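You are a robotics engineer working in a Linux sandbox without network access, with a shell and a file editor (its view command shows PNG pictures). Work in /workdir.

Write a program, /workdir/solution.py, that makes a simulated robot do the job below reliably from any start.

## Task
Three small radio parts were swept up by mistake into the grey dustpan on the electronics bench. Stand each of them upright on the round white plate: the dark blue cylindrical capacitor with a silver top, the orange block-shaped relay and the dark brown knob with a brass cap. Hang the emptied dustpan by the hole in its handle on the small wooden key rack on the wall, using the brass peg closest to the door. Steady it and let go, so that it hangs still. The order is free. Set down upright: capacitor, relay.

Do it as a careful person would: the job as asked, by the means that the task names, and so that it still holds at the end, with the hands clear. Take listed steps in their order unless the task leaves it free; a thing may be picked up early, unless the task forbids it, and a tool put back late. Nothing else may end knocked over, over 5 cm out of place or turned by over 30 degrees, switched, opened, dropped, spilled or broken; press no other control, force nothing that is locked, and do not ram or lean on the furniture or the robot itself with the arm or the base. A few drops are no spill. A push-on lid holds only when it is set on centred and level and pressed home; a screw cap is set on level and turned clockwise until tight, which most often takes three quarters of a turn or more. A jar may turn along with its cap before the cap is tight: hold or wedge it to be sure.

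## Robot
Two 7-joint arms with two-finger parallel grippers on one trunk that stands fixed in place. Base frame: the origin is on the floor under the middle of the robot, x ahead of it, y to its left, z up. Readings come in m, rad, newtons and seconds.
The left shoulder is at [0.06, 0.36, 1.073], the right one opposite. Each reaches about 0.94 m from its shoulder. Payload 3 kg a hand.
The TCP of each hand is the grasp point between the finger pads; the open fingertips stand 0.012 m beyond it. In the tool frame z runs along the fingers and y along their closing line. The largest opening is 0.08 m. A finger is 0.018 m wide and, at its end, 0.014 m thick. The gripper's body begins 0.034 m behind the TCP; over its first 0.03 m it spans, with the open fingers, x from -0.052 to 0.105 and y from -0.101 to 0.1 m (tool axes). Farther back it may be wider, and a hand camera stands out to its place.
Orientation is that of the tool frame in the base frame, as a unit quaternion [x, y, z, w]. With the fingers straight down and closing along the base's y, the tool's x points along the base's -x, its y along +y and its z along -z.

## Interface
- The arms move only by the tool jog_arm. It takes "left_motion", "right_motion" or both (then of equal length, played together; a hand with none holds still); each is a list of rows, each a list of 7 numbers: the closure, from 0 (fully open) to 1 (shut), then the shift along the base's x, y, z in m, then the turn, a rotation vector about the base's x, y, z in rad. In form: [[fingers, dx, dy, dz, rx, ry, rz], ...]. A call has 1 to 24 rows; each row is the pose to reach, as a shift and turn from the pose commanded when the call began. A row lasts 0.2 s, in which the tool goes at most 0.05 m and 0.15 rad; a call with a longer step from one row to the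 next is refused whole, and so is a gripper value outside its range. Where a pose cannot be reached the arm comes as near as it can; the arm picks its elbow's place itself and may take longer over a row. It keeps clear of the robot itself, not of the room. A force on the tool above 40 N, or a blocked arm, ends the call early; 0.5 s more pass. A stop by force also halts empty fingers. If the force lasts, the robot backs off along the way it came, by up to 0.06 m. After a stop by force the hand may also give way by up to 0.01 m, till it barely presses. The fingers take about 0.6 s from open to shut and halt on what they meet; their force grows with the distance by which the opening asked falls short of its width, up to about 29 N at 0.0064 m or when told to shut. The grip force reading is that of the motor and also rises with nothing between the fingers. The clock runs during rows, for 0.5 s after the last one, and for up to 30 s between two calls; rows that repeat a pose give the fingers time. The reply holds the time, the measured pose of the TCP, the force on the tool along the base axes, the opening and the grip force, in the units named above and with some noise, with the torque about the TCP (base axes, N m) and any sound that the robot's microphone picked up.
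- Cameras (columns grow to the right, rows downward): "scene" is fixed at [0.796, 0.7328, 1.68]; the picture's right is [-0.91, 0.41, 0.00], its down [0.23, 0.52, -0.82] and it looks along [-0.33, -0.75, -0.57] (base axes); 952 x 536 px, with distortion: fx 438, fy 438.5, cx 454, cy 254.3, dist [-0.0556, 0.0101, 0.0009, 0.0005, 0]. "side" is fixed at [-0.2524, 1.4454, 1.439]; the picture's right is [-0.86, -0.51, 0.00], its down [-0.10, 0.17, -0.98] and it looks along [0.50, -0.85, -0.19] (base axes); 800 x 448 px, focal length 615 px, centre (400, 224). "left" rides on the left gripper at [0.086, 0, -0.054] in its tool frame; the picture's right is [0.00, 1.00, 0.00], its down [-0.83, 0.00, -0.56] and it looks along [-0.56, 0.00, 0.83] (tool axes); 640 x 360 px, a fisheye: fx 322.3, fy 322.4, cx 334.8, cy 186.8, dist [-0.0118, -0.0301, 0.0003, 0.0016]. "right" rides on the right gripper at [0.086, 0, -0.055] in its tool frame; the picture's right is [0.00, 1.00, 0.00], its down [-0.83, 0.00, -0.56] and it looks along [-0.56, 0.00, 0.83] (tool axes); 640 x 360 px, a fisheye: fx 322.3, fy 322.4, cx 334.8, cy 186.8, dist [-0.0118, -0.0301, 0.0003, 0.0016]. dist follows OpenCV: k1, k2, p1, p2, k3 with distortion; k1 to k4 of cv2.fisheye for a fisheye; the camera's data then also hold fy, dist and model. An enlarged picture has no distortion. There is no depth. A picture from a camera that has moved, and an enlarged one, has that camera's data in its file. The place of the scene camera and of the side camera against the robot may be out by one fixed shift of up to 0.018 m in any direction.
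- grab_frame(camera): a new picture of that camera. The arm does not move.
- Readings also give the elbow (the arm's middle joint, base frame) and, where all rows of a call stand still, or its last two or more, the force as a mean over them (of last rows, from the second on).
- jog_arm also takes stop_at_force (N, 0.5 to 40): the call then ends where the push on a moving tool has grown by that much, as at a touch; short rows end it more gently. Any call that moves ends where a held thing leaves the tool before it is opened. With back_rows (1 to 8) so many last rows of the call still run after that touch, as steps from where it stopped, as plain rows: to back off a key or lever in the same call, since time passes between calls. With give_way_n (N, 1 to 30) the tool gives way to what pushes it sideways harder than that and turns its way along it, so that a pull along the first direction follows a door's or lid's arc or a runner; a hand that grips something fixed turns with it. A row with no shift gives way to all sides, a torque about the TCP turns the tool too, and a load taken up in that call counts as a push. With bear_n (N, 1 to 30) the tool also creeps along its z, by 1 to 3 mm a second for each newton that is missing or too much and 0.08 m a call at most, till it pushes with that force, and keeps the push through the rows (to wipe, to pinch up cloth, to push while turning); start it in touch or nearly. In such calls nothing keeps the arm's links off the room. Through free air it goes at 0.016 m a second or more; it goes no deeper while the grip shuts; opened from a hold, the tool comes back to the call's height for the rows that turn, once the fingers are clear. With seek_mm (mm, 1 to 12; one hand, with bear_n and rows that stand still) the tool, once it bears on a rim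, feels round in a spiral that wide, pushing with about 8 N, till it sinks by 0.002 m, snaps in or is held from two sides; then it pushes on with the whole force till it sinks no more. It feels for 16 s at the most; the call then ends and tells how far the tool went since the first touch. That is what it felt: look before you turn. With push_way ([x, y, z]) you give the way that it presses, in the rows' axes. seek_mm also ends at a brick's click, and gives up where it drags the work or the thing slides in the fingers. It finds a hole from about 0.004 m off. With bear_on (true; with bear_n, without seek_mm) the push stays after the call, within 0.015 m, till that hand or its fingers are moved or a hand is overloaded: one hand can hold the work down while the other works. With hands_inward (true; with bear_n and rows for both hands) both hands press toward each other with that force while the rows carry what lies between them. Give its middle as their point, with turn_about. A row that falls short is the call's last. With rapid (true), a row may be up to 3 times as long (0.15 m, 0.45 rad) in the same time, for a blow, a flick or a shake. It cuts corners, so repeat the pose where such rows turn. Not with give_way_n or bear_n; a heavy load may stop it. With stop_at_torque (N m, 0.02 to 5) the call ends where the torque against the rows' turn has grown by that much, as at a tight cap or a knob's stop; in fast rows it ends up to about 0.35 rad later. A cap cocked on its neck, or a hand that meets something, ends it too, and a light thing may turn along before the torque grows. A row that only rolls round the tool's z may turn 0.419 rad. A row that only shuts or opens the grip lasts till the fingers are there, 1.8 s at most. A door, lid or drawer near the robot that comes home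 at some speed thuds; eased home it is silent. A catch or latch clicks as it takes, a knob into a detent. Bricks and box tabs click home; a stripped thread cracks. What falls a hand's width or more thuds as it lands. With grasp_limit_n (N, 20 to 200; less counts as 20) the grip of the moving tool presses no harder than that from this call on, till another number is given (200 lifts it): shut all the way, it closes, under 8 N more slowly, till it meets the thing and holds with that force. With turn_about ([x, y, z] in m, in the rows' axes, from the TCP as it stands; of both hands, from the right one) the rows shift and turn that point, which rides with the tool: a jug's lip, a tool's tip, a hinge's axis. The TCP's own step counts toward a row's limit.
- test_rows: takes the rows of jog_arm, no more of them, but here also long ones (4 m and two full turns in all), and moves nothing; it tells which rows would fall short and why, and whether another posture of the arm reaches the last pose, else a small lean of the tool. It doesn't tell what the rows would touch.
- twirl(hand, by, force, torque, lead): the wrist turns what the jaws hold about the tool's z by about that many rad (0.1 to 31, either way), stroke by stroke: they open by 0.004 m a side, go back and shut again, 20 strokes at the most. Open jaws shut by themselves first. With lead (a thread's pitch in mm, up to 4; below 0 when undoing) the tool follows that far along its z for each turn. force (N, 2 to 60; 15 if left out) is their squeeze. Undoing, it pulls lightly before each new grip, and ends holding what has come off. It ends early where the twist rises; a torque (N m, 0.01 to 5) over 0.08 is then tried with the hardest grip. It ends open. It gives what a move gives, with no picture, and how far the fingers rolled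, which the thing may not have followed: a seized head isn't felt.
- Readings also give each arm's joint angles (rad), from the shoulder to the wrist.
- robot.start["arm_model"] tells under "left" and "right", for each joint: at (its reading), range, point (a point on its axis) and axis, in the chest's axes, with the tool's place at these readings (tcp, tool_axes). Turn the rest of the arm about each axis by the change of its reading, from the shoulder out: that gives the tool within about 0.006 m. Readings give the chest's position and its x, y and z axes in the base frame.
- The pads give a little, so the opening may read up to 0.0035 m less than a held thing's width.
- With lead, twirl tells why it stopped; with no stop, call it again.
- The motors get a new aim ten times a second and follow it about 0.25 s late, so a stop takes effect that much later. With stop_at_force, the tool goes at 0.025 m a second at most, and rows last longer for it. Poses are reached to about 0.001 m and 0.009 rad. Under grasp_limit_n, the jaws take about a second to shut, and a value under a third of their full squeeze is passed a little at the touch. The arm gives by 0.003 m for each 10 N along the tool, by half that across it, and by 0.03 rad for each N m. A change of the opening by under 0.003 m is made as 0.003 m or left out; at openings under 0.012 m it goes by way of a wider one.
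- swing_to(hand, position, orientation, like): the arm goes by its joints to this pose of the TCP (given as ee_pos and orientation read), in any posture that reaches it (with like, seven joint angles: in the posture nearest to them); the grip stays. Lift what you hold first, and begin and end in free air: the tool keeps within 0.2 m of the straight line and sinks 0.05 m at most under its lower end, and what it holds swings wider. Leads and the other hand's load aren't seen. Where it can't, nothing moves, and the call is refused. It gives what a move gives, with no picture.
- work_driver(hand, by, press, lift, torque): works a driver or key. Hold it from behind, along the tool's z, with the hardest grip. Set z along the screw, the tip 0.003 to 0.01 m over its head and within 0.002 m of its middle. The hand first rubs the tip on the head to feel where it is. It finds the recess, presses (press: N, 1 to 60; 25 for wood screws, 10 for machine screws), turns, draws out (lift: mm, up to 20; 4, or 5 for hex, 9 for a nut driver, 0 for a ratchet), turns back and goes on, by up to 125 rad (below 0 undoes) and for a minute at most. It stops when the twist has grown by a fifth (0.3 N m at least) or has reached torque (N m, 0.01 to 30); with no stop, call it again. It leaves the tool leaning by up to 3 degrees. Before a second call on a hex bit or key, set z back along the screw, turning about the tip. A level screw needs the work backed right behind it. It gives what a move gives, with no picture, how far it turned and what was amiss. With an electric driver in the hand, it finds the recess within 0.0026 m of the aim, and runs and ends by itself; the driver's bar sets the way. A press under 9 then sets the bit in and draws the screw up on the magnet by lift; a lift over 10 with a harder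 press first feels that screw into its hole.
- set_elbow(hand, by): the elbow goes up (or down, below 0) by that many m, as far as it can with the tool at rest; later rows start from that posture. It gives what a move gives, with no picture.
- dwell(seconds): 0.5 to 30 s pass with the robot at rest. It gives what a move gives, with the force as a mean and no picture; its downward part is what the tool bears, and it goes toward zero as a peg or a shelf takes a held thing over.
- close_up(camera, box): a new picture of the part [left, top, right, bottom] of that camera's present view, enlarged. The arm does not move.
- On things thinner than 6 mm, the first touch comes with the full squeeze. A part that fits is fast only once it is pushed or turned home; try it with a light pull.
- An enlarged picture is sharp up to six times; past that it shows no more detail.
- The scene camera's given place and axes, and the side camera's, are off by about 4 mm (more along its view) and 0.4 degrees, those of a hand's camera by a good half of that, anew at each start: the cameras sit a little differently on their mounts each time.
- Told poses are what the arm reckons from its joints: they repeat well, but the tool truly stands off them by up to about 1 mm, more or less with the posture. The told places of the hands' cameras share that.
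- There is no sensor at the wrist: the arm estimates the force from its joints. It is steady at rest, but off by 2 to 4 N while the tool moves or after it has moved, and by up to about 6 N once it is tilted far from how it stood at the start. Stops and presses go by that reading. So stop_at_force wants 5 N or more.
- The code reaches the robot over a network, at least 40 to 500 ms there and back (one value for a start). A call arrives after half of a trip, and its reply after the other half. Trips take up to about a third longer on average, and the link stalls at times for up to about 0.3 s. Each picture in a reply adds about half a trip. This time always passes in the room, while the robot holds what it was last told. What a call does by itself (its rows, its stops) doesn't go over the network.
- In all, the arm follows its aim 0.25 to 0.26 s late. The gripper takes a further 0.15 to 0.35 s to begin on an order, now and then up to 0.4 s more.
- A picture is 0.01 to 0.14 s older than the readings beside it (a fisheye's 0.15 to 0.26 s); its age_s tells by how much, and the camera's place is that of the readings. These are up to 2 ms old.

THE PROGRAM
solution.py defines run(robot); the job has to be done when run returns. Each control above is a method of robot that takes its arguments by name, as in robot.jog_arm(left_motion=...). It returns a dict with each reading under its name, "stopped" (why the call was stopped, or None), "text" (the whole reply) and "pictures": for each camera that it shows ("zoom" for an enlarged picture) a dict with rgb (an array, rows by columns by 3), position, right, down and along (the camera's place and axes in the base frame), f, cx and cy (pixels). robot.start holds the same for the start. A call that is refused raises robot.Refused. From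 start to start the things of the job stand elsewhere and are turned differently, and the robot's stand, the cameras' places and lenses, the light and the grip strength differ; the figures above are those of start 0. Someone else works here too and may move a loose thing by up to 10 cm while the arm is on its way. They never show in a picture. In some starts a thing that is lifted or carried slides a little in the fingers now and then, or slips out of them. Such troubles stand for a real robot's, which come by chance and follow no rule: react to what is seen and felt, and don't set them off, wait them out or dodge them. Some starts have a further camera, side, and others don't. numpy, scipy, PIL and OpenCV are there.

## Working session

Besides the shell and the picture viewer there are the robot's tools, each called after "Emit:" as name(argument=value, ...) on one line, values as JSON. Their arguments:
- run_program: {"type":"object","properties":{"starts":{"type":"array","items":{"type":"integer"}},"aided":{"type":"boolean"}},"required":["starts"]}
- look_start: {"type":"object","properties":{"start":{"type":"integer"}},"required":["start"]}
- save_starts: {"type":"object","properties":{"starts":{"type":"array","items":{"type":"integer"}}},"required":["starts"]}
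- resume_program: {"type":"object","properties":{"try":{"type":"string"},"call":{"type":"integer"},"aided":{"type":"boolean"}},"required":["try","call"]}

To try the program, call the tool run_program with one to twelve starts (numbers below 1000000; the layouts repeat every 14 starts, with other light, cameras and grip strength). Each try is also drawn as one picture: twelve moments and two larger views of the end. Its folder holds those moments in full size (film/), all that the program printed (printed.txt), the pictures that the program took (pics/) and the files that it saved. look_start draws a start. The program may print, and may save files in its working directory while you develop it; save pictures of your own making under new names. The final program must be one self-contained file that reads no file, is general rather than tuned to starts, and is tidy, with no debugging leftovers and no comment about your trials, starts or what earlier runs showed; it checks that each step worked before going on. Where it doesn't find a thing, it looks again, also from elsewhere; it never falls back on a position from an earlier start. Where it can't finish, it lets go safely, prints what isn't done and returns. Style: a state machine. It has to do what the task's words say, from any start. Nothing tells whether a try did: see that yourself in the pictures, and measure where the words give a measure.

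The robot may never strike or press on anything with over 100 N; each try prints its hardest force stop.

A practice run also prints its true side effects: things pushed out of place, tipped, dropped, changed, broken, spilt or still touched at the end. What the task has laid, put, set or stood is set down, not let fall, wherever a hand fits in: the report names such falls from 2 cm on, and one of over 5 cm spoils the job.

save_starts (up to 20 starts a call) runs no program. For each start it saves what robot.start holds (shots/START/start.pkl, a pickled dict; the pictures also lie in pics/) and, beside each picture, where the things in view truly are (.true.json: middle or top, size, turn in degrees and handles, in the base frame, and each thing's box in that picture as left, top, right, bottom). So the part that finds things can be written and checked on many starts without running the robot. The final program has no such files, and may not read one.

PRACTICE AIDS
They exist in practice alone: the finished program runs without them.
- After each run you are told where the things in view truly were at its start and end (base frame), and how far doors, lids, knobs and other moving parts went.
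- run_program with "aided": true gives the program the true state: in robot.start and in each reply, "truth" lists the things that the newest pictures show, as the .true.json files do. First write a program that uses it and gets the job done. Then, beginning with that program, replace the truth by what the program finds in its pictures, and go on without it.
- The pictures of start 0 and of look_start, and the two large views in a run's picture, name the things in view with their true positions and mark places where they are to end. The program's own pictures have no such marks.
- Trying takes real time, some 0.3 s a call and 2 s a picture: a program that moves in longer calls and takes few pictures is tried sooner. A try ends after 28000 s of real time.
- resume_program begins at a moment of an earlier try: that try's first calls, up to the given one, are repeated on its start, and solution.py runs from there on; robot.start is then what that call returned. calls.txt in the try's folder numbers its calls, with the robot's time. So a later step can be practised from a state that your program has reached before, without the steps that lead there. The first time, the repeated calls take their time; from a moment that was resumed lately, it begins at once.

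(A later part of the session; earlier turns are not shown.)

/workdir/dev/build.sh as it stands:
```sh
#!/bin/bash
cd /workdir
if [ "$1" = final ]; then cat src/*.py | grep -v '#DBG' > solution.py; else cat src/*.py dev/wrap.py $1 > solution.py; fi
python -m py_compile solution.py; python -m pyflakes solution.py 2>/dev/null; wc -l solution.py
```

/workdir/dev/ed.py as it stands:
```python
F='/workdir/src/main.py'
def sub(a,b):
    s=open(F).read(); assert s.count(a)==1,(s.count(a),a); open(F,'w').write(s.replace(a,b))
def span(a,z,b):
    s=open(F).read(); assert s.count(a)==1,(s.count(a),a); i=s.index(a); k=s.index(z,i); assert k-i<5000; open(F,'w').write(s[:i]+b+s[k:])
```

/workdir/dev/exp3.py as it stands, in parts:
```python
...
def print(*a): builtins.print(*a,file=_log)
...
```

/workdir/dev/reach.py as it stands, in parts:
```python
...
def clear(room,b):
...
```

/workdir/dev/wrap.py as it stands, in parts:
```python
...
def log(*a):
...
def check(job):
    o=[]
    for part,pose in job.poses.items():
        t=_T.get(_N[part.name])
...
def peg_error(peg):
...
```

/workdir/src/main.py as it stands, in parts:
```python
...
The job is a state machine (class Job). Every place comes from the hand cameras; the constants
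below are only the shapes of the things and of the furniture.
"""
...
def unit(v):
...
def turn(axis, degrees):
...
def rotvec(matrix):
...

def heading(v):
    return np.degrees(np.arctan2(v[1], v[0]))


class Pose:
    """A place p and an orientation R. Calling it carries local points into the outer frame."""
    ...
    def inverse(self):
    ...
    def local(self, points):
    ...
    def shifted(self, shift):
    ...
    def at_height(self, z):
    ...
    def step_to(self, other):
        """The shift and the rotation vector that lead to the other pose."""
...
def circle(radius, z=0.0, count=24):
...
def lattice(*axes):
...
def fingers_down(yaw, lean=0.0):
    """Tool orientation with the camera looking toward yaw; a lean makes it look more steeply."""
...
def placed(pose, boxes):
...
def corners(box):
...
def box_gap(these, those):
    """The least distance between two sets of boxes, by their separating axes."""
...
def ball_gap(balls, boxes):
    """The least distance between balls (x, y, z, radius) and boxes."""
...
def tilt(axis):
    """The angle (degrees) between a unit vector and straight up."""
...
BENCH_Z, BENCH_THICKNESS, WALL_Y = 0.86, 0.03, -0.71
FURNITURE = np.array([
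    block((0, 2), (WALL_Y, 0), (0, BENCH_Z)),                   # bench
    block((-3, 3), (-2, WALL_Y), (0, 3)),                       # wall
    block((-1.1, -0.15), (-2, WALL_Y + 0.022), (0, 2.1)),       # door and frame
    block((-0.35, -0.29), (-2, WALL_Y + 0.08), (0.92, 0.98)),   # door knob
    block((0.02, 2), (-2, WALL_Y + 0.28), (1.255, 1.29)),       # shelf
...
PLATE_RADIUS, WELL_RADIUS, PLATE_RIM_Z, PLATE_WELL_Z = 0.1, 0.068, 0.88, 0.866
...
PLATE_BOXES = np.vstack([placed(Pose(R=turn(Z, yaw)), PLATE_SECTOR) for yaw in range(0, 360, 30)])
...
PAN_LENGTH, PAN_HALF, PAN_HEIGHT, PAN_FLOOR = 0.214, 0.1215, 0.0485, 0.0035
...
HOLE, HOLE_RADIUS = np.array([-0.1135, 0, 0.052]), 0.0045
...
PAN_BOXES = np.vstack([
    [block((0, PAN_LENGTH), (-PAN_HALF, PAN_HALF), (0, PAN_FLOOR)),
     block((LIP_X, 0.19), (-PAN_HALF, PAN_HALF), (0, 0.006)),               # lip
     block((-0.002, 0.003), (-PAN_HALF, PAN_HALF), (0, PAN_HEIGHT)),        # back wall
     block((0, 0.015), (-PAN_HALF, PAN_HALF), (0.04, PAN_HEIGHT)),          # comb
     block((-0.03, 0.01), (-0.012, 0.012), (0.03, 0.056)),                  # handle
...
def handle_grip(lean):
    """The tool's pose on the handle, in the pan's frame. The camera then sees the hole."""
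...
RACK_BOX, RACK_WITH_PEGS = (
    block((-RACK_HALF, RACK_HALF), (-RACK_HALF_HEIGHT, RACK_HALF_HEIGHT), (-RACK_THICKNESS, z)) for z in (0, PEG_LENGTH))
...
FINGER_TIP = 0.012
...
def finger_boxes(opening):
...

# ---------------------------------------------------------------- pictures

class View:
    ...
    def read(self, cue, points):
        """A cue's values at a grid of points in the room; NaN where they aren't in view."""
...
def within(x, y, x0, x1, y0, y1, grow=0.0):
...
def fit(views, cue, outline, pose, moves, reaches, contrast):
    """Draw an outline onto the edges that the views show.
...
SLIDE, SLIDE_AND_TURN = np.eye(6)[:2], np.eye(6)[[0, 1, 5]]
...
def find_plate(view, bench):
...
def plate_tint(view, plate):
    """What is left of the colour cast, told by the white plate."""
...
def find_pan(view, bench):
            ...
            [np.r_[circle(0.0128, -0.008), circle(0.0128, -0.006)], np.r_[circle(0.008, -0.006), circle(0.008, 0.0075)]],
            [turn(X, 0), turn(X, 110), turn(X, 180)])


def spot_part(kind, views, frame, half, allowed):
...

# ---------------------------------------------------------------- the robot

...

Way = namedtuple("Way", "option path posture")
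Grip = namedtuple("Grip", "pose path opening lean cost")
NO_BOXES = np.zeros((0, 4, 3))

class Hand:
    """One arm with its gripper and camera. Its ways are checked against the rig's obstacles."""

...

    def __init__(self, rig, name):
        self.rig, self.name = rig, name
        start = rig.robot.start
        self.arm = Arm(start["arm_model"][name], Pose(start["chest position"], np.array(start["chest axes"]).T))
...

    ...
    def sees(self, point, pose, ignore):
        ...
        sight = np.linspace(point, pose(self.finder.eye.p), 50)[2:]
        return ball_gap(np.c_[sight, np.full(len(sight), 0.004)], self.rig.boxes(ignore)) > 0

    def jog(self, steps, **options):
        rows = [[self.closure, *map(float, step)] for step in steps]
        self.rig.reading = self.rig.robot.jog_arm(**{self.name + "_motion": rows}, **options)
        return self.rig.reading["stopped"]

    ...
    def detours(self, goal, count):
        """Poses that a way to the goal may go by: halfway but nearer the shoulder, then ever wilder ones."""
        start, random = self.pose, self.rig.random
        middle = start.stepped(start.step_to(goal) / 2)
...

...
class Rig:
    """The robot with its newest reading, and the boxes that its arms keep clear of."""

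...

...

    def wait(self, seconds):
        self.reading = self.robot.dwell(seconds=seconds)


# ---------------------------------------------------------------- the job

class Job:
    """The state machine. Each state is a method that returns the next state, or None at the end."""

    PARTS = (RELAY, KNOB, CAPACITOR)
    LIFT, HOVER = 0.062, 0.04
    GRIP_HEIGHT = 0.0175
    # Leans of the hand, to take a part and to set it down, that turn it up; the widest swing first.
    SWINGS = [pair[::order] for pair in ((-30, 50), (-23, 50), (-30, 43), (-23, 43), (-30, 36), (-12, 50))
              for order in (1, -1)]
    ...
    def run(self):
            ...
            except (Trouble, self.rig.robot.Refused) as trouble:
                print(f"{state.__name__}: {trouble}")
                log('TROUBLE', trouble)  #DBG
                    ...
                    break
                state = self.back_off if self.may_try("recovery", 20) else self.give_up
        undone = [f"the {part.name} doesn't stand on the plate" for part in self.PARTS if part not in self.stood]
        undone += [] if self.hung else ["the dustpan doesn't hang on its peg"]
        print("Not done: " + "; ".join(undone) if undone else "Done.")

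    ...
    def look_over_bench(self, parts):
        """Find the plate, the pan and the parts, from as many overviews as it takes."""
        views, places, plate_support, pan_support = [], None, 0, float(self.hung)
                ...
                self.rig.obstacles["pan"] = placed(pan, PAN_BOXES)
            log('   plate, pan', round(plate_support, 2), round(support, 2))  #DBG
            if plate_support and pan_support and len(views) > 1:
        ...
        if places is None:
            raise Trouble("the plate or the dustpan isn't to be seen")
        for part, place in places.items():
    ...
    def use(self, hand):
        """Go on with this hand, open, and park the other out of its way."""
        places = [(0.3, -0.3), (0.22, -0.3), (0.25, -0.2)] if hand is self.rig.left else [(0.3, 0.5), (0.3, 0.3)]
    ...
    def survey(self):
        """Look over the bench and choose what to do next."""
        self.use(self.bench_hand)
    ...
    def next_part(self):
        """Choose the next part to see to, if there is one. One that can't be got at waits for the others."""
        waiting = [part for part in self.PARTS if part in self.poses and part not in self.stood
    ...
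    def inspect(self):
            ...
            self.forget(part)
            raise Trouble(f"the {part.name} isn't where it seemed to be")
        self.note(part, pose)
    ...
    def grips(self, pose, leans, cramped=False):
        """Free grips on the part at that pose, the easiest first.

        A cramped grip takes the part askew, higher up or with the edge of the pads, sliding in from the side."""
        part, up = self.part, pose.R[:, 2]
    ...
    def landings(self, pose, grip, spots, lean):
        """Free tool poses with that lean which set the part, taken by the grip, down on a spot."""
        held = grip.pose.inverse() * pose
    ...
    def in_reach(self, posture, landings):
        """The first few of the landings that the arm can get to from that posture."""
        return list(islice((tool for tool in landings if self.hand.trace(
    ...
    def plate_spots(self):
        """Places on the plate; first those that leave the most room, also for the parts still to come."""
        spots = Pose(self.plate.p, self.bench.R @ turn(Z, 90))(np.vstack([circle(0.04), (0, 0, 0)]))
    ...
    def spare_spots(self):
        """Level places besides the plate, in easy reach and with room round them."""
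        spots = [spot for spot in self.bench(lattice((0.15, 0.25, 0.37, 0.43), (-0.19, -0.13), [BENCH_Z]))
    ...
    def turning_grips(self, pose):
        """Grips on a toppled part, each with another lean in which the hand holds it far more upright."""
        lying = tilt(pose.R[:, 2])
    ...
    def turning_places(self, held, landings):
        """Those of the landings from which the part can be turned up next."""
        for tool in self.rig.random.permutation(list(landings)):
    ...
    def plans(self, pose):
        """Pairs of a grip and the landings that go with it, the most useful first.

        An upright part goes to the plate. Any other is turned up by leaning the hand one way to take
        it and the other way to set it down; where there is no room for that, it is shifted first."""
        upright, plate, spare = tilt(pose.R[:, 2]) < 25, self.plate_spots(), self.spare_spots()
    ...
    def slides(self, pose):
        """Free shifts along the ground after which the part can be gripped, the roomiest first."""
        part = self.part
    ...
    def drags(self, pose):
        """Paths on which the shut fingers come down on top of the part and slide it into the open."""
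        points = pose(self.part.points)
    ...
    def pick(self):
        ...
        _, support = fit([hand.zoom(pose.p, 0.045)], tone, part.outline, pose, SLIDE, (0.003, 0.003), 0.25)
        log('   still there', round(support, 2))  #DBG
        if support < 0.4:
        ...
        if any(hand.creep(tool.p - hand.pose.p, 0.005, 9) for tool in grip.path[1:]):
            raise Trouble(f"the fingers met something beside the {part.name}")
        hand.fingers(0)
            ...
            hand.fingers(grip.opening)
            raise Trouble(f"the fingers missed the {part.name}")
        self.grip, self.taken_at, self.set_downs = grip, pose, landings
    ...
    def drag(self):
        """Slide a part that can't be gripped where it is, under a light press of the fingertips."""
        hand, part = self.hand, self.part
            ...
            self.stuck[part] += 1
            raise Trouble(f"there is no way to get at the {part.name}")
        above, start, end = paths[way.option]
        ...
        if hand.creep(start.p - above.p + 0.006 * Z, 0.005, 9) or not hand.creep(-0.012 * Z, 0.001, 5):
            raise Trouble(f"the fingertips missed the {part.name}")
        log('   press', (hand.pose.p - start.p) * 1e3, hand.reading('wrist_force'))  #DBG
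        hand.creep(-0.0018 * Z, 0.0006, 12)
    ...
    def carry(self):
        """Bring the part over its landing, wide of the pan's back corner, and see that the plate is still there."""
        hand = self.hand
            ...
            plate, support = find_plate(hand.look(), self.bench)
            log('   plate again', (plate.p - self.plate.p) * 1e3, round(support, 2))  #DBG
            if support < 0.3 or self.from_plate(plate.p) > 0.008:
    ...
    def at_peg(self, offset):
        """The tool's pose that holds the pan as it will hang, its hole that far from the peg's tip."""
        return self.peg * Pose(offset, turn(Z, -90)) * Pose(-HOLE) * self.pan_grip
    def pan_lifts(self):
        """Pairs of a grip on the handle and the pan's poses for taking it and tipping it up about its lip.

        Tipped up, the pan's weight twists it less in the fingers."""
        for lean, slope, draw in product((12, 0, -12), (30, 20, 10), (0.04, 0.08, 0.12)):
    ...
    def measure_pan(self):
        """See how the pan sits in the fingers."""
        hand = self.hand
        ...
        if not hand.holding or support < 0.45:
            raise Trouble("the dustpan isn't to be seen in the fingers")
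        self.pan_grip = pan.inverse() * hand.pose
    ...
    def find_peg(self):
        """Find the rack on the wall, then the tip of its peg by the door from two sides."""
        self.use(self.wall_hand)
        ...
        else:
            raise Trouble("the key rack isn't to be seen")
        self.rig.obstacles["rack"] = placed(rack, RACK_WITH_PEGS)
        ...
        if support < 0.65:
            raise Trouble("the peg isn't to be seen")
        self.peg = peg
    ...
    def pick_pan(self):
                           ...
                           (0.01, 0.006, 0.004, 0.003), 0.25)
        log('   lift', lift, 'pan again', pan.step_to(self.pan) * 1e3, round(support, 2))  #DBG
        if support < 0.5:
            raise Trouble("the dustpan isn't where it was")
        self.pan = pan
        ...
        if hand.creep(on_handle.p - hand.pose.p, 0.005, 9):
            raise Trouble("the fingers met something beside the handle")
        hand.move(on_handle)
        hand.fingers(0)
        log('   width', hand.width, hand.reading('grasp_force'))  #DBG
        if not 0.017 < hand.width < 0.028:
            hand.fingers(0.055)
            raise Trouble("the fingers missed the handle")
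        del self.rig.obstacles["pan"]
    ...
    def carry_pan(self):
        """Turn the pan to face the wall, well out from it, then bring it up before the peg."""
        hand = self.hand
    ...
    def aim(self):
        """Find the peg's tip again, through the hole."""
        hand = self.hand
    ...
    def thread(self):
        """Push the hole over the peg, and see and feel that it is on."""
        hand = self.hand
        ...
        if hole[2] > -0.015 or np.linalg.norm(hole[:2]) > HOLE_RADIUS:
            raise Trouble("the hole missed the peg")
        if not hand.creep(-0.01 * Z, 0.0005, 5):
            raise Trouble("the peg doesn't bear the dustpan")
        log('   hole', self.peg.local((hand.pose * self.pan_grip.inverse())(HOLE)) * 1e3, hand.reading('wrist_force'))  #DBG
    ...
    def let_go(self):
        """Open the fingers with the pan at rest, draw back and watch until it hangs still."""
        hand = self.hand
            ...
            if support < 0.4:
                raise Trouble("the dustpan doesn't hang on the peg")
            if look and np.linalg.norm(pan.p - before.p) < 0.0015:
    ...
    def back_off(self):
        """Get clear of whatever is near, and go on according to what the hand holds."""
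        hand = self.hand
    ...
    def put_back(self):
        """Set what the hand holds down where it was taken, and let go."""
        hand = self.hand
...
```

```bash
cd /workdir/dev && cp ../src/main.py /tmp/main_v6.py && cat > /tmp/scene.txt <<'E'
# ---------------------------------------------------------------- what is known of the room

class Scene:
    """Where the things were last seen, and the boxes that the arms keep clear of."""

    def __init__(self):
        self.bench = self.plate = self.pan = self.peg = None
        self.pan_hangs = False
        self.parts = {}
        self.decoys = defaultdict(list)
        self.obstacles = {}

    def boxes(self, ignore=None):
        return np.vstack([boxes for name, boxes in self.obstacles.items() if name != ignore])

    def note(self, part, pose):
        self.parts[part] = pose
        self.obstacles[part] = placed(pose, part.box)

    def forget(self, part):
        self.parts.pop(part, None)
        self.obstacles.pop(part, None)

    def down(self, yaw, lean=0.0):
        return self.bench.R @ fingers_down(yaw, lean)

    def from_plate(self, points):
        return level_distance(points, self.plate.p)

    def over_plate(self, points):
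        return self.from_plate(points) < PLATE_RADIUS

    def in_pan(self, points):
        x, y, _ = np.moveaxis(self.pan.local(points), -1, 0)
        return within(x, y, 0, PAN_LENGTH - 0.01, -PAN_HALF, PAN_HALF) & (not self.pan_hangs)

    def floor(self, point):
        """The height of whatever a part at that point rests on."""
        if self.over_plate(point):
            return np.interp(self.from_plate(point), (WELL_RADIUS, PLATE_RADIUS), (PLATE_WELL_Z, PLATE_RIM_Z))
        return BENCH_Z + PAN_FLOOR * self.in_pan(point)

    def likely(self, part, points):
        """How likely the part is at these points: most in the pan or on the plate, less on the
        free bench top, and not at all where something else is known to look like it."""
        x, y, _ = np.moveaxis(self.bench.local(points), -1, 0)
        weights = 0.4 * (within(x, y, 0, 0.235, -0.59, 0) | within(x, y, 0, 0.48, -0.33, 0))
        weights[(self.from_plate(points) < PLATE_RADIUS - 0.01) | self.in_pan(points)] = 1
        relay = [self.parts[RELAY].p] if part is KNOB and RELAY in self.parts else []
        for place in self.decoys[part] + relay:
            weights[level_distance(points, place) < 0.02] = 0
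        return weights


E
cat > /tmp/job.txt <<'E'
# ---------------------------------------------------------------- planning

Grip = namedtuple("Grip", "pose path opening lean cost")
GRIP_HEIGHT, HOVER, LIFT = 0.0175, 0.04, 0.062


class PartPlanner:
    """Ways for a hand to take a part from where it rests and to set it down."""

    # Leans of the hand, to take a part and to set it down, that turn it up; the widest swing first.
    SWINGS = [pair[::order] for pair in ((-30, 50), (-23, 50), (-30, 43), (-23, 43), (-30, 36), (-12, 50))
              for order in (1, -1)]

    def __init__(self, scene, hand, part):
        self.scene, self.hand, self.part, self.pose = scene, hand, part, scene.parts[part]

    def plans(self):
        """Pairs of a grip and the landings that go with it, the most useful first.

        An upright part goes to the plate. Any other is turned up by leaning the hand one way to take
        it and the other way to set it down; where there is no room for that, it is shifted first."""
        upright, plate, spare = tilt(self.pose.R[:, 2]) < 25, self.plate_spots(), self.spare_spots()
        for grip, lean in self.turning_grips(self.pose):
            yield grip, self.landings(grip, spare, lean)
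        for leans, cramped in product(((0, 20, -20), (35, -35)), (False, True)):
            for grip in self.grips(self.pose, leans, cramped)[:40]:
                landings = self.landings(grip, plate if upright else spare, grip.lean)
                yield grip, landings if upright else self.turning_places(grip, landings)

    def held(self, grip):
        """The part's pose in the tool's frame."""
        return grip.pose.inverse() * self.pose

    def grip_yaws(self, pose):
        """The yaws at which the fingers close squarely on the part, and the skews allowed from them."""
        up = pose.R[:, 2]
        if self.part is not RELAY and abs(up[2]) > 0.9:
            ground = self.scene.pan if self.scene.in_pan(pose.p) else self.scene.bench
            return heading(ground.R[:, 0]) + np.arange(0, 360, 22.5), [0]
        return heading(up if abs(up[2]) < 0.7 else pose.R[:, 0]) + np.arange(0, 360, 90), [0, 22, -22, 45]

    def grips(self, pose, leans, cramped=False):
        """Free grips on the part at that pose, the easiest first.

        A cramped grip takes the part askew, higher up or with the edge of the pads, coming from the side."""
        part, up = self.part, pose.R[:, 2]
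        yaws, skews = self.grip_yaws(pose)
        point = pose.p + (GRIP_HEIGHT + part.points[:, 2].min()) * up
        point[2] = max(self.scene.floor(pose.p) + GRIP_HEIGHT, pose.p[2] + 0.004)
        high = np.clip(pose(part.points)[:, 2].max() + 0.005 - point[2], 0, 0.012)
        plain, *others = product(skews, (0, 0.005, -0.005, 0.009, -0.009), (0, high))
        grips = []
        for yaw, lean, (skew, aside, rise) in product(yaws, leans, others if cramped else [plain]):
            outward = np.sign(aside) * turn(Z, yaw + skew)[:, 0]
            tool = Pose(point + abs(aside) * outward + rise * Z, fingers_down(yaw + skew, lean))
            tool = tool * Pose(tool.local(pose.p)[1] * Y)
            on_flanks = part.rolls(pose) and abs(tool.R[:, 1] @ up) < 0.8
            if (abs(aside) > 0.005 and aside * lean <= 0) or (rise and on_flanks):
                continue
            near = tool.shifted(0.018 * outward + 0.004 * Z)
            path = [near.at_height(tool.p[2] + LIFT), *([near] if aside else []), tool]
            twist = np.degrees(np.linalg.norm(rotvec(tool.R @ self.scene.down(-30).T)))
            cost = twist + 2 * abs(lean) + 5 * abs(skew) + 1e4 * np.hypot(aside, rise)
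            grips += [Grip(tool, path, opening, lean, cost - 3e3 * opening - 2e4 * min(gap, 0.004))
                      for opening, gap in self.openings(pose, tool, near)]
        return sorted(grips, key=lambda grip: grip.cost)

    def openings(self, pose, tool, near):
        """Openings with which the fingers get round the part and nothing else, each with the gap left."""
        hand, part, held = self.hand, self.part, tool.inverse() * pose
        width = np.ptp(held(part.points)[:, 1])
        if hand.gap(tool, width, part) > 0.001:
            for opening in (width + 0.016, width + 0.007):
                gap = hand.gap(tool, opening, part)
                for height in (0.01, 0.025) if gap > 0.001 else ():
                    gap = min(gap, hand.gap(near.shifted(height * Z), opening, part, placed(held, part.box)))
                if gap > 0.001:
                    yield opening, gap

    def landings(self, grip, spots, lean):
        """Free tool poses with that lean which set the part, taken by the grip, down on a spot."""
        held = self.held(grip)
        for yaws in ((0, -30, 30, -60), (60, -90, -120, 90, -150)):
            for spot, yaw in product(spots, yaws):
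                R = self.scene.down(yaw, lean)
                lowest = (np.vstack([held(self.part.points), corners(finger_boxes(0)[0])]) @ R[2]).min()
                tool = Pose(spot - R @ held.p, R).at_height(self.scene.floor(spot) - lowest)
                if all(self.hand.gap(tool.shifted(rise * Z), grip.opening + 0.006, self.part) > 0.0015
                       for rise in (0.002, 0.03)):
                    yield tool

    def in_reach(self, posture, landings):
        """The first few of the landings that the arm can get to from that posture."""
        reached = (tool for tool in landings
                   if self.hand.trace(posture, [tool.shifted(HOVER * Z), tool], 0.01, links_only=True) is not None)
        return list(islice(reached, 8))

    def other_parts(self):
        return [pose.p for part, pose in self.scene.parts.items() if part is not self.part]

    def roomy(self, spots, room):
        return [spot for spot in spots if all(level_distance(spot, other) > room for other in self.other_parts())]

    def plate_spots(self):
        """Places on the plate; first those that leave the most room, also for the parts still to come."""
        scene = self.scene
        spots = Pose(scene.plate.p, scene.bench.R @ turn(Z, 90))(np.vstack([circle(0.04), (0, 0, 0)]))
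        easy = [spot for spot in spots
                if any(self.hand.fits(Pose(spot + HOVER * Z, scene.down(yaw))) for yaw in (0, -60))]
        taken = [place for place in self.other_parts() if scene.over_plate(place)]

        def room(spot):
            return max((pdist(np.array([spot, *taken, *later])[:, :2]).min()
                        for later in combinations(easy, len(PARTS) - 1 - len(taken))), default=0)

        return sorted(self.roomy(spots, 0.034), key=lambda spot: -min(room(spot), 0.062))

    def spare_spots(self):
        """Level places besides the plate, in easy reach and with room round them."""
        scene = self.scene
        spots = [spot for spot in scene.bench(lattice((0.15, 0.25, 0.37, 0.43), (-0.19, -0.13), [BENCH_Z]))
                 if np.linalg.norm(spot - self.hand.arm.shoulder) < 0.76]
        if not scene.pan_hangs:
            spots = [*scene.pan([(0.137, y, 0) for y in (0, 0.03, -0.03, 0.06)]),
                     *(spot for spot in spots if ball_gap(np.array([[*spot, 0.03]]), scene.obstacles["pan"]) > 0)]
        return [spot for spot in self.roomy(spots, 0.045) if scene.from_plate(spot) > PLATE_RADIUS + 0.03]

    def turning_grips(self, pose):
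        """Grips on a toppled part, each with another lean in which the hand holds it far more upright."""
        lying = tilt(pose.R[:, 2])
        for first, second in self.SWINGS if lying > 55 else ():
            for grip in self.grips(pose, [first]):
                if tilt(fingers_down(0, second) @ grip.pose.R.T @ pose.R[:, 2]) < lying - 55:
                    yield grip, second

    def turning_places(self, grip, landings):
        """Those of the landings from which the part can be turned up next."""
        for tool in self.hand.random.permutation(list(landings)):
            next_grips = islice(self.turning_grips(tool * self.held(grip)), 2)
            if any(self.hand.way_to([next_grip.path], detours=0) for next_grip, _ in next_grips):
                yield tool

    def slides(self):
        """Free shifts along the ground after which the part can be gripped, the roomiest first."""
        part, pose = self.part, self.pose
        walls = np.array([box for box in self.scene.boxes(part) if corners(box)[:, 2].max() > pose.p[2]])
        ways = np.outer((1, -1), unit(pose.R[:, 2] * (1, 1, 0))) if part.rolls(pose) else circle(1)

        def room(shift):
            return box_gap(placed(pose.shifted(shift), part.box), walls)

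        for far in (0.04, 0.025, 0.06):
            for shift in sorted(far * ways, key=room, reverse=True):
                free = min(map(room, np.linspace(0, shift, 8))) > min(0, room(0)) - 0.004
                if free and self.grips(pose.shifted(shift), [0]):
                    yield shift

    def drags(self):
        """Paths on which the shut fingers come down on top of the part and slide it into the open."""
        ground = self.scene.bench if self.scene.pan_hangs else self.scene.pan
        points = self.pose(self.part.points)
        top = points[points[:, 2] > points[:, 2].max() - 0.001].mean(axis=0)
        offsets = sorted(lattice(np.linspace(-0.007, 0.007, 5), np.linspace(-0.01, 0.01, 5), [0]), key=np.linalg.norm)
        for shift in islice(self.slides(), 4):
            for ahead, offset, yaw in product((0, 0.005, 0.009), offsets, (0, -90, -45, 45, 90, -135, 180)):
                R = ground.R @ fingers_down(yaw)
                tool = Pose(top + ahead * unit(shift) + R @ offset + FINGER_TIP * Z, R)
                if all(self.hand.gap(tool.shifted(step), 0, self.part) > 0.001 for step in (0, 0.02 * Z, shift)):
                    yield [tool.shifted(LIFT * Z), tool, tool.shifted(shift)]


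def pan_lifts(pan):
    """Pairs of a grip on the handle and the pan's poses for taking it and tipping it up about its lip.

    Tipped up, the pan's weight twists it less in the fingers."""
    lifts = []
    for lean, slope, draw in product((12, 0, -12), (30, 20, 10), (0.04, 0.08, 0.12)):
        poses = [pan * Pose((PAN_LENGTH - part * draw, 0, part * 0.004), turn(Y, part * slope)) * Pose(-PAN_LENGTH * X)
                 for part in np.linspace(0, 1, 4)]
        lifts.append((handle_grip(lean), [pan.shifted(0.07 * Z), *poses, poses[-1].shifted(0.04 * Z)]))
    return lifts


# ---------------------------------------------------------------- the job

class Job:
    """The state machine. Each state is a method that returns the next state, or None at the end.

    find_bench -> survey
    survey -> inspect -> pick -> carry -> set_down -> inspect       for each part; drag frees a cornered one
    survey -> find_peg -> pick_pan -> carry_pan -> aim -> thread -> let_go -> survey
    A state whose check fails leads to back_off and, if trouble persists, to put_back or give_up.
    """

    # Overviews of the bench: the point looked at (bench frame), distance, yaw and lean.
    OVERVIEWS = [((0.15, -0.27), 0.4, 0, 20), ((0.16, -0.26), 0.38, -80, -5), ((0.3, -0.17), 0.35, -50, 15),
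                 ((0.12, -0.5), 0.3, -40, 0), ((0.1, -0.12), 0.35, -120, 0)]
    # Looks at the wall: the place along it and the height (bench frame), and the distance.
    WALL_VIEWS = [(-0.12, 1.3, 0.3), (-0.15, 1.45, 0.4), (0.05, 1.45, 0.35), (-0.3, 1.25, 0.35)]

    def __init__(self, robot):
        self.scene = Scene()
        self.rig = Rig(robot, self.scene)
        self.hand = self.bench_hand = self.wall_hand = self.rig.left
        self.part = self.planner = self.grip = self.landings = self.landing = None
        self.pan_grip = self.pan_lift = None
        self.set_by_hand, self.stood = set(), set()
        self.tries, self.stuck = Counter(), Counter()

    def run(self):
        state = self.find_bench
        while state:
            log('STATE', state.__name__, self.part and self.part.name, self.rig.reading['time_s'], round(time.process_time()))  #DBG
            try:
                state = state()
            except (Trouble, self.rig.robot.Refused) as trouble:
                print(f"{state.__name__}: {trouble}")
                log('TROUBLE', trouble)  #DBG
                if state == self.give_up:
                    break
                state = self.back_off if self.may_try("recovery", 20) else self.give_up
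        undone = [f"the {part.name} doesn't stand on the plate" for part in PARTS if part not in self.stood]
        undone += [] if self.scene.pan_hangs else ["the dustpan doesn't hang on its peg"]
        print("Not done: " + "; ".join(undone) if undone else "Done.")

    # ---- helpers

    def may_try(self, what, times):
        self.tries[what] += 1
        return self.tries[what] <= times

    def use(self, hand):
        """Go on with this hand, open, and park the other out of its way."""
        places = [(0.3, -0.3), (0.22, -0.3), (0.25, -0.2)] if hand is self.rig.left else [(0.3, 0.5), (0.3, 0.3)]
        hand.other.travel([[Pose((*place, 1.42), fingers_down(0))] for place in places], room=0.025)
        hand.other.untwist()
        hand.fingers(Hand.OPENING)
        self.hand = hand

    def next_part(self):
        """Choose the next part to see to, if there is one. One that can't be got at waits for the others."""
        waiting = [part for part in PARTS if part in self.scene.parts and part not in self.stood
                   and self.tries[part] < 15 and self.stuck[part] < 2]
        self.part = min(waiting, key=lambda part: self.stuck[part], default=None)
        return self.part

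    def overviews(self):
        """Move on to one overview of the bench after another, and look."""
        hand, scene = self.hand, self.scene
        for point, distance, yaw, lean in self.OVERVIEWS:
            point = scene.bench((*point, BENCH_Z))
            way = hand.way_to([[hand.aimed(point, distance - nearer, scene.down(yaw + swing, lean))]
                               for nearer, swing in product((0, 0.06), (0, 20, -20))], detours=10)
            if way:
                hand.move(*way.path)
                yield hand.look()

    def look_over_bench(self, parts):
        """Find the plate, the pan and the parts, from as many overviews as it takes."""
        scene = self.scene
        views, places, plate_support, pan_support = [], None, 0, float(scene.pan_hangs)
        for view in self.overviews():
            views.append(view)
            plate, support = find_plate(view, scene.bench)
            if support > max(plate_support, 0.55):
                if scene.plate is None:
                    self.hand.cast += plate_tint(view, plate)
                    views = [self.hand.look()]
                scene.plate, plate_support = plate, support
                scene.obstacles["plate"] = placed(plate, PLATE_BOXES)
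            pan, support = find_pan(views[-1], scene.bench)
            if support > max(pan_support, 0.5):
                scene.pan, pan_support = pan, support
                scene.obstacles["pan"] = placed(pan, PAN_BOXES)
            log('   plate, pan', round(plate_support, 2), round(support, 2))  #DBG
            if plate_support and pan_support and len(views) > 1:
                frame = scene.bench * Pose((0.2, -0.3, BENCH_Z + 0.015))
                places = {part: spot_part(part, views, frame, 0.36, partial(scene.likely, part)) for part in parts}
                if all(place is not None for place in places.values()):
                    break
        if places is None:
            raise Trouble("the plate or the dustpan isn't to be seen")
        for part, place in places.items():
            if place is None or part not in scene.parts or level_distance(place, scene.parts[part].p) > 0.012:
                self.stood.discard(part)
                scene.forget(part)
                if place is not None:
                    scene.note(part, Pose(place))
        check(scene)  #DBG

    def close_views(self, part):
        """Move on to one side of the part after another, as far apart as can be, and look closely."""
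        hand, scene, taken = self.hand, self.scene, []
        yaws = [-20, -50, 10, -80, 40, -110, 70] if scene.over_plate(scene.parts[part].p) else [-80, -110, -50]
        yaws += [-140, -170, 100, 70, 40, 10, -20]
        while len(taken) < 4:
            place = scene.parts[part].p
            yaws.sort(key=lambda yaw: -min([90] + [abs((yaw - before + 180) % 360 - 180) for before in taken]))
            choices = [(yaw, hand.aimed(place, far, scene.down(yaw, lean)))
                       for yaw in yaws for far, lean in ((0.18, 0), (0.15, 0), (0.2, -20))]
            choices.sort(key=lambda choice: not hand.sees(place, choice[1], part))
            way = hand.any_way_to([[tool] for _, tool in choices])
            if not way:
                return
            hand.move(*way.path)
            taken.append(choices[way.option][0])
            yield hand.zoom(place, 0.055)

    def at_peg(self, offset):
        """The tool's pose that holds the pan as it will hang, its hole that far from the peg's tip."""
        return self.scene.peg * Pose(offset, turn(Z, -90)) * Pose(-HOLE) * self.pan_grip

    def measure_pan(self):
        """See how the pan sits in the fingers."""
        hand = self.hand
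        pan, support = refit_held_pan(hand.look(), hand.pose, hand.pose * self.pan_grip.inverse())
        log('   held', np.degrees(rotvec(self.pan_grip.R @ hand.pose.R.T @ pan.R)), pan.local(hand.pose.p) * 1e3, round(support, 2))  #DBG
        if not hand.holding or support < 0.45:
            raise Trouble("the dustpan isn't to be seen in the fingers")
        self.pan_grip = pan.inverse() * hand.pose
        hand.load = placed(self.pan_grip.inverse(), PAN_BOXES)

    # ---- states: looking

    def find_bench(self):
        """Find the bench, and choose the nearer hand for the work on it and for that at the wall."""
        hands = (self.rig.left, self.rig.right)
        bench, support = find_bench([hand.view(self.rig.robot.start["pictures"][hand.name]) for hand in hands])
        for yaw in (25, -50, 25):
            if support > 0.7:
                break
            for hand in hands:
                hand.move(Pose(hand.pose.p + 0.015 * Z, turn(Z, yaw) @ hand.pose.R @ turn(Y, 6)), pace=0.5)
            bench, support = find_bench([hand.look() for hand in hands])
        log('   bench', round(support, 2))  #DBG
        if support <= 0.7:
            return None
        self.scene.bench = bench
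        self.scene.obstacles["furniture"] = placed(bench, FURNITURE)
        self.bench_hand, self.wall_hand = (min(hands, key=lambda hand: np.linalg.norm(hand.arm.shoulder - place))
                                           for place in bench([(0.15, -0.3, BENCH_Z), (0, WALL_Y, BENCH_Z)]))
        return self.survey

    def survey(self):
        """Look over the bench and choose what to do next."""
        scene = self.scene
        self.use(self.bench_hand)
        self.look_over_bench(PARTS)
        self.hand.untwist()
        if self.next_part():
            return self.inspect
        if len(scene.parts) < len(PARTS) and self.may_try("search", 2):
            scene.decoys.clear()
            return self.survey
        if scene.pan_hangs or any(scene.in_pan(pose.p) for pose in scene.parts.values()):
            return None
        return self.pick_pan if scene.peg else self.find_peg

    def inspect(self):
        """Look closely at the part until it's clear how it rests, and whether it is done."""
        scene, part = self.scene, self.part
        views, support, expected = [], 0, scene.parts[part].p
        for view in self.close_views(part):
            views.append(view)
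            spot = spot_part(part, views, Pose(scene.parts[part].p), 0.06, lambda grid: scene.likely(part, grid) > 0)
            if spot is None:
                support = 0
                break
            pose, support, lead = read_part(part, views, spot, scene.floor(spot))
            log('   read', part.name, [len(views)], pose.p, round(tilt(pose.R[:, 2])), round(support, 2), round(lead, 2))  #DBG
            scene.note(part, pose)
            if support > 0.55 and lead > 0.2:
                break
        if support < 0.52:
            scene.decoys[part].append(expected)
            scene.forget(part)
            raise Trouble(f"the {part.name} isn't where it seemed to be")
        check(scene)  #DBG
        pose = scene.parts[part]
        if tilt(pose.R[:, 2]) < 15 and scene.from_plate(pose.p) < WELL_RADIUS - 0.012 and part in self.set_by_hand:
            self.stood.add(part)
            return self.inspect if self.next_part() else self.survey
        return self.pick

    # ---- states: the parts

    def pick(self):
        """Go over the part, see that it is still there, grip it and lift it."""
        hand, part = self.hand, self.part
        self.tries[part] += 1
        self.planner = PartPlanner(self.scene, hand, part)
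        hand.untwist()
        for grip, landings in self.planner.plans():
            way = hand.way_to([grip.path])
            self.landings = way and self.planner.in_reach(way.posture, landings)
            if self.landings:
                break
        else:
            return self.drag
        log('   grip', round(heading(self.scene.bench.R.T @ grip.pose.R[:, 1]) - 90), grip[2:], len(grip.path), len(self.landings))  #DBG
        hand.move(*way.path)
        hand.fingers(grip.opening)
        support, _ = judge_part(part, [hand.zoom(self.planner.pose.p, 0.045)], self.planner.pose)
        log('   still there', round(support, 2))  #DBG
        if support < 0.4:
            self.scene.forget(part)
            return self.survey
        if any(hand.creep(tool.p - hand.pose.p, 0.005, 9) for tool in grip.path[1:]):
            raise Trouble(f"the fingers met something beside the {part.name}")
        hand.fingers(0)
        log('   width', hand.width)  #DBG
        if not 0.011 < hand.width < 0.036:
            hand.fingers(grip.opening)
            raise Trouble(f"the fingers missed the {part.name}")
        self.grip, self.tries["grip"] = grip, 0
        self.scene.forget(part)
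        self.set_by_hand.discard(part)
        hand.load = placed(self.planner.held(grip), part.box)
        hand.move(*grip.path[-2::-1], pace=0.4)
        return self.carry

    def drag(self):
        """Slide a part that can't be gripped where it is, under a light press of the fingertips."""
        hand, part = self.hand, self.part
        paths = list(islice(self.planner.drags(), 20))
        way = hand.way_to(paths)
        if not way:
            self.stuck[part] += 1
            raise Trouble(f"there is no way to get at the {part.name}")
        above, start, end = paths[way.option]
        hand.move(*way.path)
        hand.fingers(0)
        if hand.creep(start.p - above.p + 0.006 * Z, 0.005, 9) or not hand.creep(-0.012 * Z, 0.001, 5):
            raise Trouble(f"the fingertips missed the {part.name}")
        hand.creep(-0.0018 * Z, 0.0006, 12)
        hand.creep(0.024 * unit(end.p - start.p), 0.002, 12)
        log('   dragged', (hand.pose.p - end.p) * 1e3, hand.reading('wrist_force'))  #DBG
        hand.move(hand.pose.shifted(LIFT * Z), pace=0.3)
        return self.survey

    def carry(self):
        """Bring the part over its landing, wide of the pan's back corner, and see that the plate is still there."""
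        hand, scene, first = self.hand, self.scene, self.landings[0]
        if scene.in_pan(hand.pose.p) and scene.over_plate(first.p):
            side = np.clip(scene.pan.local(scene.plate.p)[1], -0.075, 0.075)
            way = hand.way_to([[Pose(scene.pan((x, side, 0)), R).at_height(hand.pose.p[2])]
                               for x in (0.095, 0.08) for R in (first.R, hand.pose.R)], room=0.008, detours=0)
            if way:
                hand.move(*way.path, pace=0.6)
        descents = [[tool.shifted(HOVER * Z), tool] for tool in self.landings]
        self.landing = self.landings[hand.travel(descents, room=0.008, pace=0.7)]
        if scene.over_plate(self.landing.p):
            plate, support = find_plate(hand.look(), scene.bench)
            log('   plate again', (plate.p - scene.plate.p) * 1e3, round(support, 2))  #DBG
            if (support < 0.3 or scene.from_plate(plate.p) > 0.008) and self.may_try("grip", 2):
                self.look_over_bench([part for part in PARTS if part is not self.part])
                landings = self.planner.landings(self.grip, self.planner.plate_spots(), self.grip.lean)
                self.landings = list(islice(landings, 40))
                return self.carry if self.landings else self.put_back
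        return self.set_down

    def set_down(self):
        """Lower the part until it is felt to touch, and only then let go."""
        hand, part, landing = self.hand, self.part, self.landing
        if not hand.holding:
            raise Trouble(f"the {part.name} slipped out")
        hand.move(landing.shifted(0.022 * Z), pace=0.5)
        touched = hand.creep(-0.016 * Z, 0.003, 6) or hand.creep(-0.02 * Z, 0.001, 5)
        if touched and hand.pose.p[2] > landing.p[2] + 0.003:
            touched = hand.creep((landing.p[2] - 0.012 - hand.pose.p[2]) * Z, 0.001, 5)
        log('   touch', (hand.pose.p - landing.p) * 1e3, hand.reading('wrist_force'), touched)  #DBG
        if not (touched and hand.holding):
            raise Trouble(f"the {part.name} didn't come to the ground in the fingers")
        self.scene.note(part, landing * self.planner.held(self.grip))
        self.scene.decoys[part].clear()
        self.set_by_hand.add(part)
        hand.fingers(self.grip.opening)
        hand.move(landing.shifted(HOVER * Z), pace=0.5)
        hand.fingers(Hand.OPENING)
        return self.inspect

    # ---- states: the pan

    def find_peg(self):
        """Find the rack on the wall, then the tip of its peg by the door from two sides."""
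        self.use(self.wall_hand)
        hand, scene, facing = self.hand, self.scene, self.scene.down(90, 90)
        for x, height, distance in self.WALL_VIEWS:
            point = scene.bench((x, WALL_Y, height))
            way = hand.way_to([[hand.aimed(point, distance, facing @ turn(Y, nod))] for nod in (0, -20)], 0.025, 40)
            if way:
                hand.move(*way.path)
                view = hand.look()
                rack, support = find_rack(view, scene.bench)
                log('   rack', scene.bench.local(rack.p), round(support, 2))  #DBG
                if support > 0.6:
                    break
        else:
            raise Trouble("the key rack isn't to be seen")
        scene.obstacles["rack"] = placed(rack, RACK_WITH_PEGS)
        peg, views = peg_by_door(view, rack), []
        for offset in ((0, 0.06, 0.12), (0, 0, 0.105)):
            hand.travel([[Pose(peg(offset) - facing @ hand.finder.eye.p, facing)]])
            views.append(hand.zoom(peg.p, 0.025))
        peg, support = refit_peg(views, peg, 0.009)
        log('   peg', peg_error(peg), round(support, 2))  #DBG
        if support < 0.65:
            raise Trouble("the peg isn't to be seen")
        scene.peg = peg
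        return self.pick_pan

    def pick_pan(self):
        """Go over the handle, see where it lies, grip it and lift the pan."""
        self.use(self.wall_hand)
        hand, scene = self.hand, self.scene
        hand.travel([[scene.pan.shifted(0.07 * Z) * handle_grip(lean)] for lean in (0, -12)], room=0.02)
        lift = hand.travel([[pan * grip for pan in poses] for grip, poses in pan_lifts(scene.pan)])
        pan, support = fit([hand.look()], tone, pan_from_behind, scene.pan, SLIDE_AND_TURN,
                           (0.01, 0.006, 0.004, 0.003), 0.25)
        log('   lift', lift, 'pan again', pan.step_to(scene.pan) * 1e3, round(support, 2))  #DBG
        if support < 0.5:
            raise Trouble("the dustpan isn't where it was")
        self.pan_grip, self.pan_lift = pan_lifts(pan)[lift]
        _, on_handle, *lifted = (pan * self.pan_grip for pan in self.pan_lift)
        hand.fingers(0.055)
        if hand.creep(on_handle.p - hand.pose.p, 0.005, 9):
            raise Trouble("the fingers met something beside the handle")
        hand.move(on_handle)
        hand.fingers(0)
        log('   width', hand.width, hand.reading('grasp_force'))  #DBG
        if not 0.017 < hand.width < 0.028:
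            hand.fingers(0.055)
            raise Trouble("the fingers missed the handle")
        self.tries["grip"] = 0
        del scene.obstacles["pan"]
        hand.load = placed(self.pan_grip.inverse(), PAN_BOXES)
        hand.move(*lifted, pace=0.4)
        return self.carry_pan

    def carry_pan(self):
        """Turn the pan to face the wall, well out from it, then bring it up before the peg."""
        self.measure_pan()
        near, *far = (self.at_peg(0.025 * Z).shifted(out * self.scene.bench.R[:, 1]) for out in (0.075, 0.3, 0.22))
        self.hand.travel([[pose, near] for pose in far], room=0.015, pace=0.6)
        self.hand.travel([[near]], pace=0.6)
        return self.aim

    def aim(self):
        """Find the peg's tip again, through the hole."""
        hand, scene = self.hand, self.scene
        self.measure_pan()
        eye = scene.peg.local(self.at_peg((0, 0, 0))(hand.finder.eye.p))
        hand.move(self.at_peg(0.022 * eye / eye[2]), pace=0.3)
        peg, support = refit_peg([hand.zoom(scene.peg.p, 0.012)], scene.peg, 0.003)
        log('   peg', peg_error(peg), round(support, 2))  #DBG
        if support > 0.7:
            scene.peg = peg
        return self.thread

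    def thread(self):
        """Push the hole over the peg, and see and feel that it is on."""
        hand = self.hand
        self.measure_pan()
        hand.move(self.at_peg(0.018 * Z), pace=0.2)
        hand.creep(self.at_peg(PEG_MIDDLE).p - hand.pose.p, 0.002, 6)
        self.measure_pan()
        hole = self.scene.peg.local((hand.pose * self.pan_grip.inverse())(HOLE))
        log('   hole', hole * 1e3, hand.reading('wrist_force'))  #DBG
        if hole[2] > -0.015 or np.linalg.norm(hole[:2]) > HOLE_RADIUS:
            raise Trouble("the hole missed the peg")
        if not hand.creep(-0.01 * Z, 0.0005, 5):
            raise Trouble("the peg doesn't bear the dustpan")
        return self.let_go

    def let_go(self):
        """Open the fingers with the pan at rest, draw back and watch until it hangs still."""
        hand, scene = self.hand, self.scene
        self.rig.wait(0.5)
        hand.fingers(0.03)
        self.rig.wait(1)
        hand.fingers(Hand.OPENING)
        hand.move(hand.pose.shifted(0.11 * scene.peg.R[:, 2]), pace=0.3)
        pan = self.at_peg(PEG_MIDDLE) * self.pan_grip.inverse()
        for look in range(12):
            before = pan
            pan, support = fit([hand.look()], tone, pan_from_behind, pan, np.eye(6), (0.01, 0.006, 0.004, 0.003), 0.2)
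            log('   hung', scene.peg.local(pan(HOLE)) * 1e3, before.step_to(pan) * 1e3, round(support, 2))  #DBG
            if support < 0.4:
                raise Trouble("the dustpan doesn't hang on the peg")
            if look and np.linalg.norm(pan.p - before.p) < 0.0015:
                break
            self.rig.wait(0.5)
        scene.pan_hangs = True
        scene.obstacles["pan"] = placed(pan, PAN_BOXES)
        self.stuck.clear()
        return self.survey

    # ---- states: trouble

    def back_off(self):
        """Get clear of whatever is near, and go on according to what the hand holds."""
        hand, peg = self.hand, self.scene.peg
        self.rig.wait(1)
        at_wall = self.pan_grip and np.linalg.norm(hand.pose.p - peg.p) < 0.1
        if at_wall:
            if not hand.holding:
                return self.let_go
            hand.creep(0.07 * peg.R[:, 2], 0.004, 12)
        if hand.pose.p[2] < BENCH_Z + 0.085:
            hand.move(hand.pose.at_height(BENCH_Z + 0.09), pace=0.5)
        if not hand.holding:
            return self.survey
        if not self.may_try("grip", 3):
            return self.put_back
        if self.part:
            return self.carry
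        return self.aim if at_wall else self.carry_pan

    def put_back(self):
        """Set what the hand holds down where it was taken, and let go."""
        hand = self.hand
        if hand.holding:
            above, *path, down = self.grip.path if self.part else [pan * self.pan_grip for pan in self.pan_lift[:0:-1]]
            hand.travel([[above]], pace=0.5)
            hand.move(*path, down.shifted(0.006 * Z), pace=0.3)
            hand.creep(-0.014 * Z, 0.001, 5)
            hand.fingers(hand.width + 0.01)
            hand.move(hand.pose.shifted(LIFT * Z), pace=0.5)
        return self.survey

    def give_up(self):
        self.back_off()
        self.put_back()


def run(robot):
    Job(robot).run()
E
python - <<'E'
from ed import *
s=open(F).read()
s=s[:s.index('# ---------------------------------------------------------------- the job')]+open('/tmp/job.txt').read()
m='# ---------------------------------------------------------------- the robot'
s=s.replace(m,open('/tmp/scene.txt').read()+m).replace('self.rig.boxes(','self.scene.boxes(')
open(F,'w').write(s)
sub('''Way = namedtuple("Way", "option path posture")
Grip = namedtuple("Grip", "pose path opening lean cost")
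''','''Way = namedtuple("Way", "option path posture")
''')
sub("against the rig's obstacles","against the scene's obstacles")
sub('''    def __init__(self, rig, name):
        self.rig, self.name = rig, name
''','''    def __init__(self, rig, scene, name):
        self.rig, self.scene, self.name = rig, scene, name
        self.random = np.random.default_rng(0)
''')
sub("self.pose, self.rig.random","self.pose, self.random")
span('''    """The robot with its newest reading, and the boxes''','''    def wait(self''','''    """The robot with its two hands and its newest reading."""

    def __init__(self, robot, scene):
        self.robot, self.reading = robot, robot.start
        self.left, self.right = Hand(self, scene, "left"), Hand(self, scene, "right")

''')
sub('''def heading(v):''','''def level_distance(a, b):
    return np.linalg.norm((a - b)[..., :2], axis=-1)


def heading(v):''')
sub('''            [turn(X, 0), turn(X, 110), turn(X, 180)])
''','''            [turn(X, 0), turn(X, 110), turn(X, 180)])
PARTS = (RELAY, KNOB, CAPACITOR)
''')
sub('''**options)
        return self.rig.reading["stopped"]''','''**options)
        if not self.holding:
            self.load = NO_BOXES
        return self.rig.reading["stopped"]''')
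E
sed -i 's/job.poses.items/job.parts.items/' wrap.py; cd ..; dev/build.sh final; awk 'length>120{print FILENAME": "FNR": "length}' solution.py; python -m pycodestyle --max-line-length=120 solution.py 2>&1 | head; grep -n "^# ----\|^def \|^class " solution.py | cut -c1-60 | tr '\n' ' ' | sed 's/-----*/--/g'
```

```text
1639 solution.py
solution.py: 193: 121
solution.py: 666: 121
python3.13: No module named pycodestyle
19:# -- 21:def unit(v): 25:def turn(axis, degrees): 29:def rotvec(matrix): 33:def level_distance(a, b): 37:def heading(v): 41:class Pose: 73:def line(start, goal, shift, angle): 80:def circle(radius, z=0.0, count=24): 85:def lattice(*axes): 89:def fingers_down(yaw, lean=0.0): 94:def block(x, y, z): 100:def placed(pose, boxes): 106:def corners(box): 110:def box_gap(these, those): 120:def ball_gap(balls, boxes): 127:def mirrored(points): 131:def tilt(axis): 136:# -- 181:def handle_grip(lean): 200:# -- 214:def finger_boxes(opening): 220:class Arm: 291:# -- 293:class View: 340:def ramp(values, zero, one): 344:def share(mask): 348:def within(x, y, x0, x1, y0, y1, grow=0.0): 352:def plane_grid(half, cell): 357:def search(views, frame, half, cell, stencil, radius, ya 373:def along(corners, spacing): 383:def silhouette(solids, spacing): 408:def nearest_edges(view, cue, outline, pose, reach): 427:def fit(views, cue, outline, pose, moves, reaches, contr 447:def best_fit(views, cue, outline, guesses, moves, reache 452:def own_moves(pose, which): 460:# -- 462:def tone(view): 466:def light(view): 470:def warmth(view): 474:def wood(view): 478:def pale_wood(view): 482:def grey(view): 486:def white(view): 490:def grey_shade(view): 494:# -- 496:def colour_cast(picture): 504:def mount_offset(view, tool): 514:def find_bench(views): 534:def find_plate(view, bench): 544:def plate_tint(view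, plate): 550:def find_pan(view, bench): 564:def dark_wood(view): 568:def gleam(view): 572:def find_rack(view, bench): 584:def peg_by_door(view, rack): 593:def refit_peg(views, peg, spread): 602:def pan_from_behind(eye): 608:def refit_held_pan(view, tool, pan): 618:def blue(view): 622:def orange(view): 626:def brass(view): 630:def rusty(view): 634:def brown(view): 638:def warm(view): 642:class Kind: 671:def spot_part(kind, views, frame, half, allowed): 680:def end_face(kind, view, pose, end): 698:def judge_part(kind, views, pose): 706:def refit_part(kind, views, pose): 719:def read_part(kind, views, place, floor): 732:# -- 734:class Scene: 786:# -- 788:class Trouble(Exception): 796:class Hand: 1013:class Rig: 1024:# -- 1030:class PartPlanner: 1195:def pan_lifts(pan): 1207:# -- 1209:class Job: 1638:def run(robot): 
```

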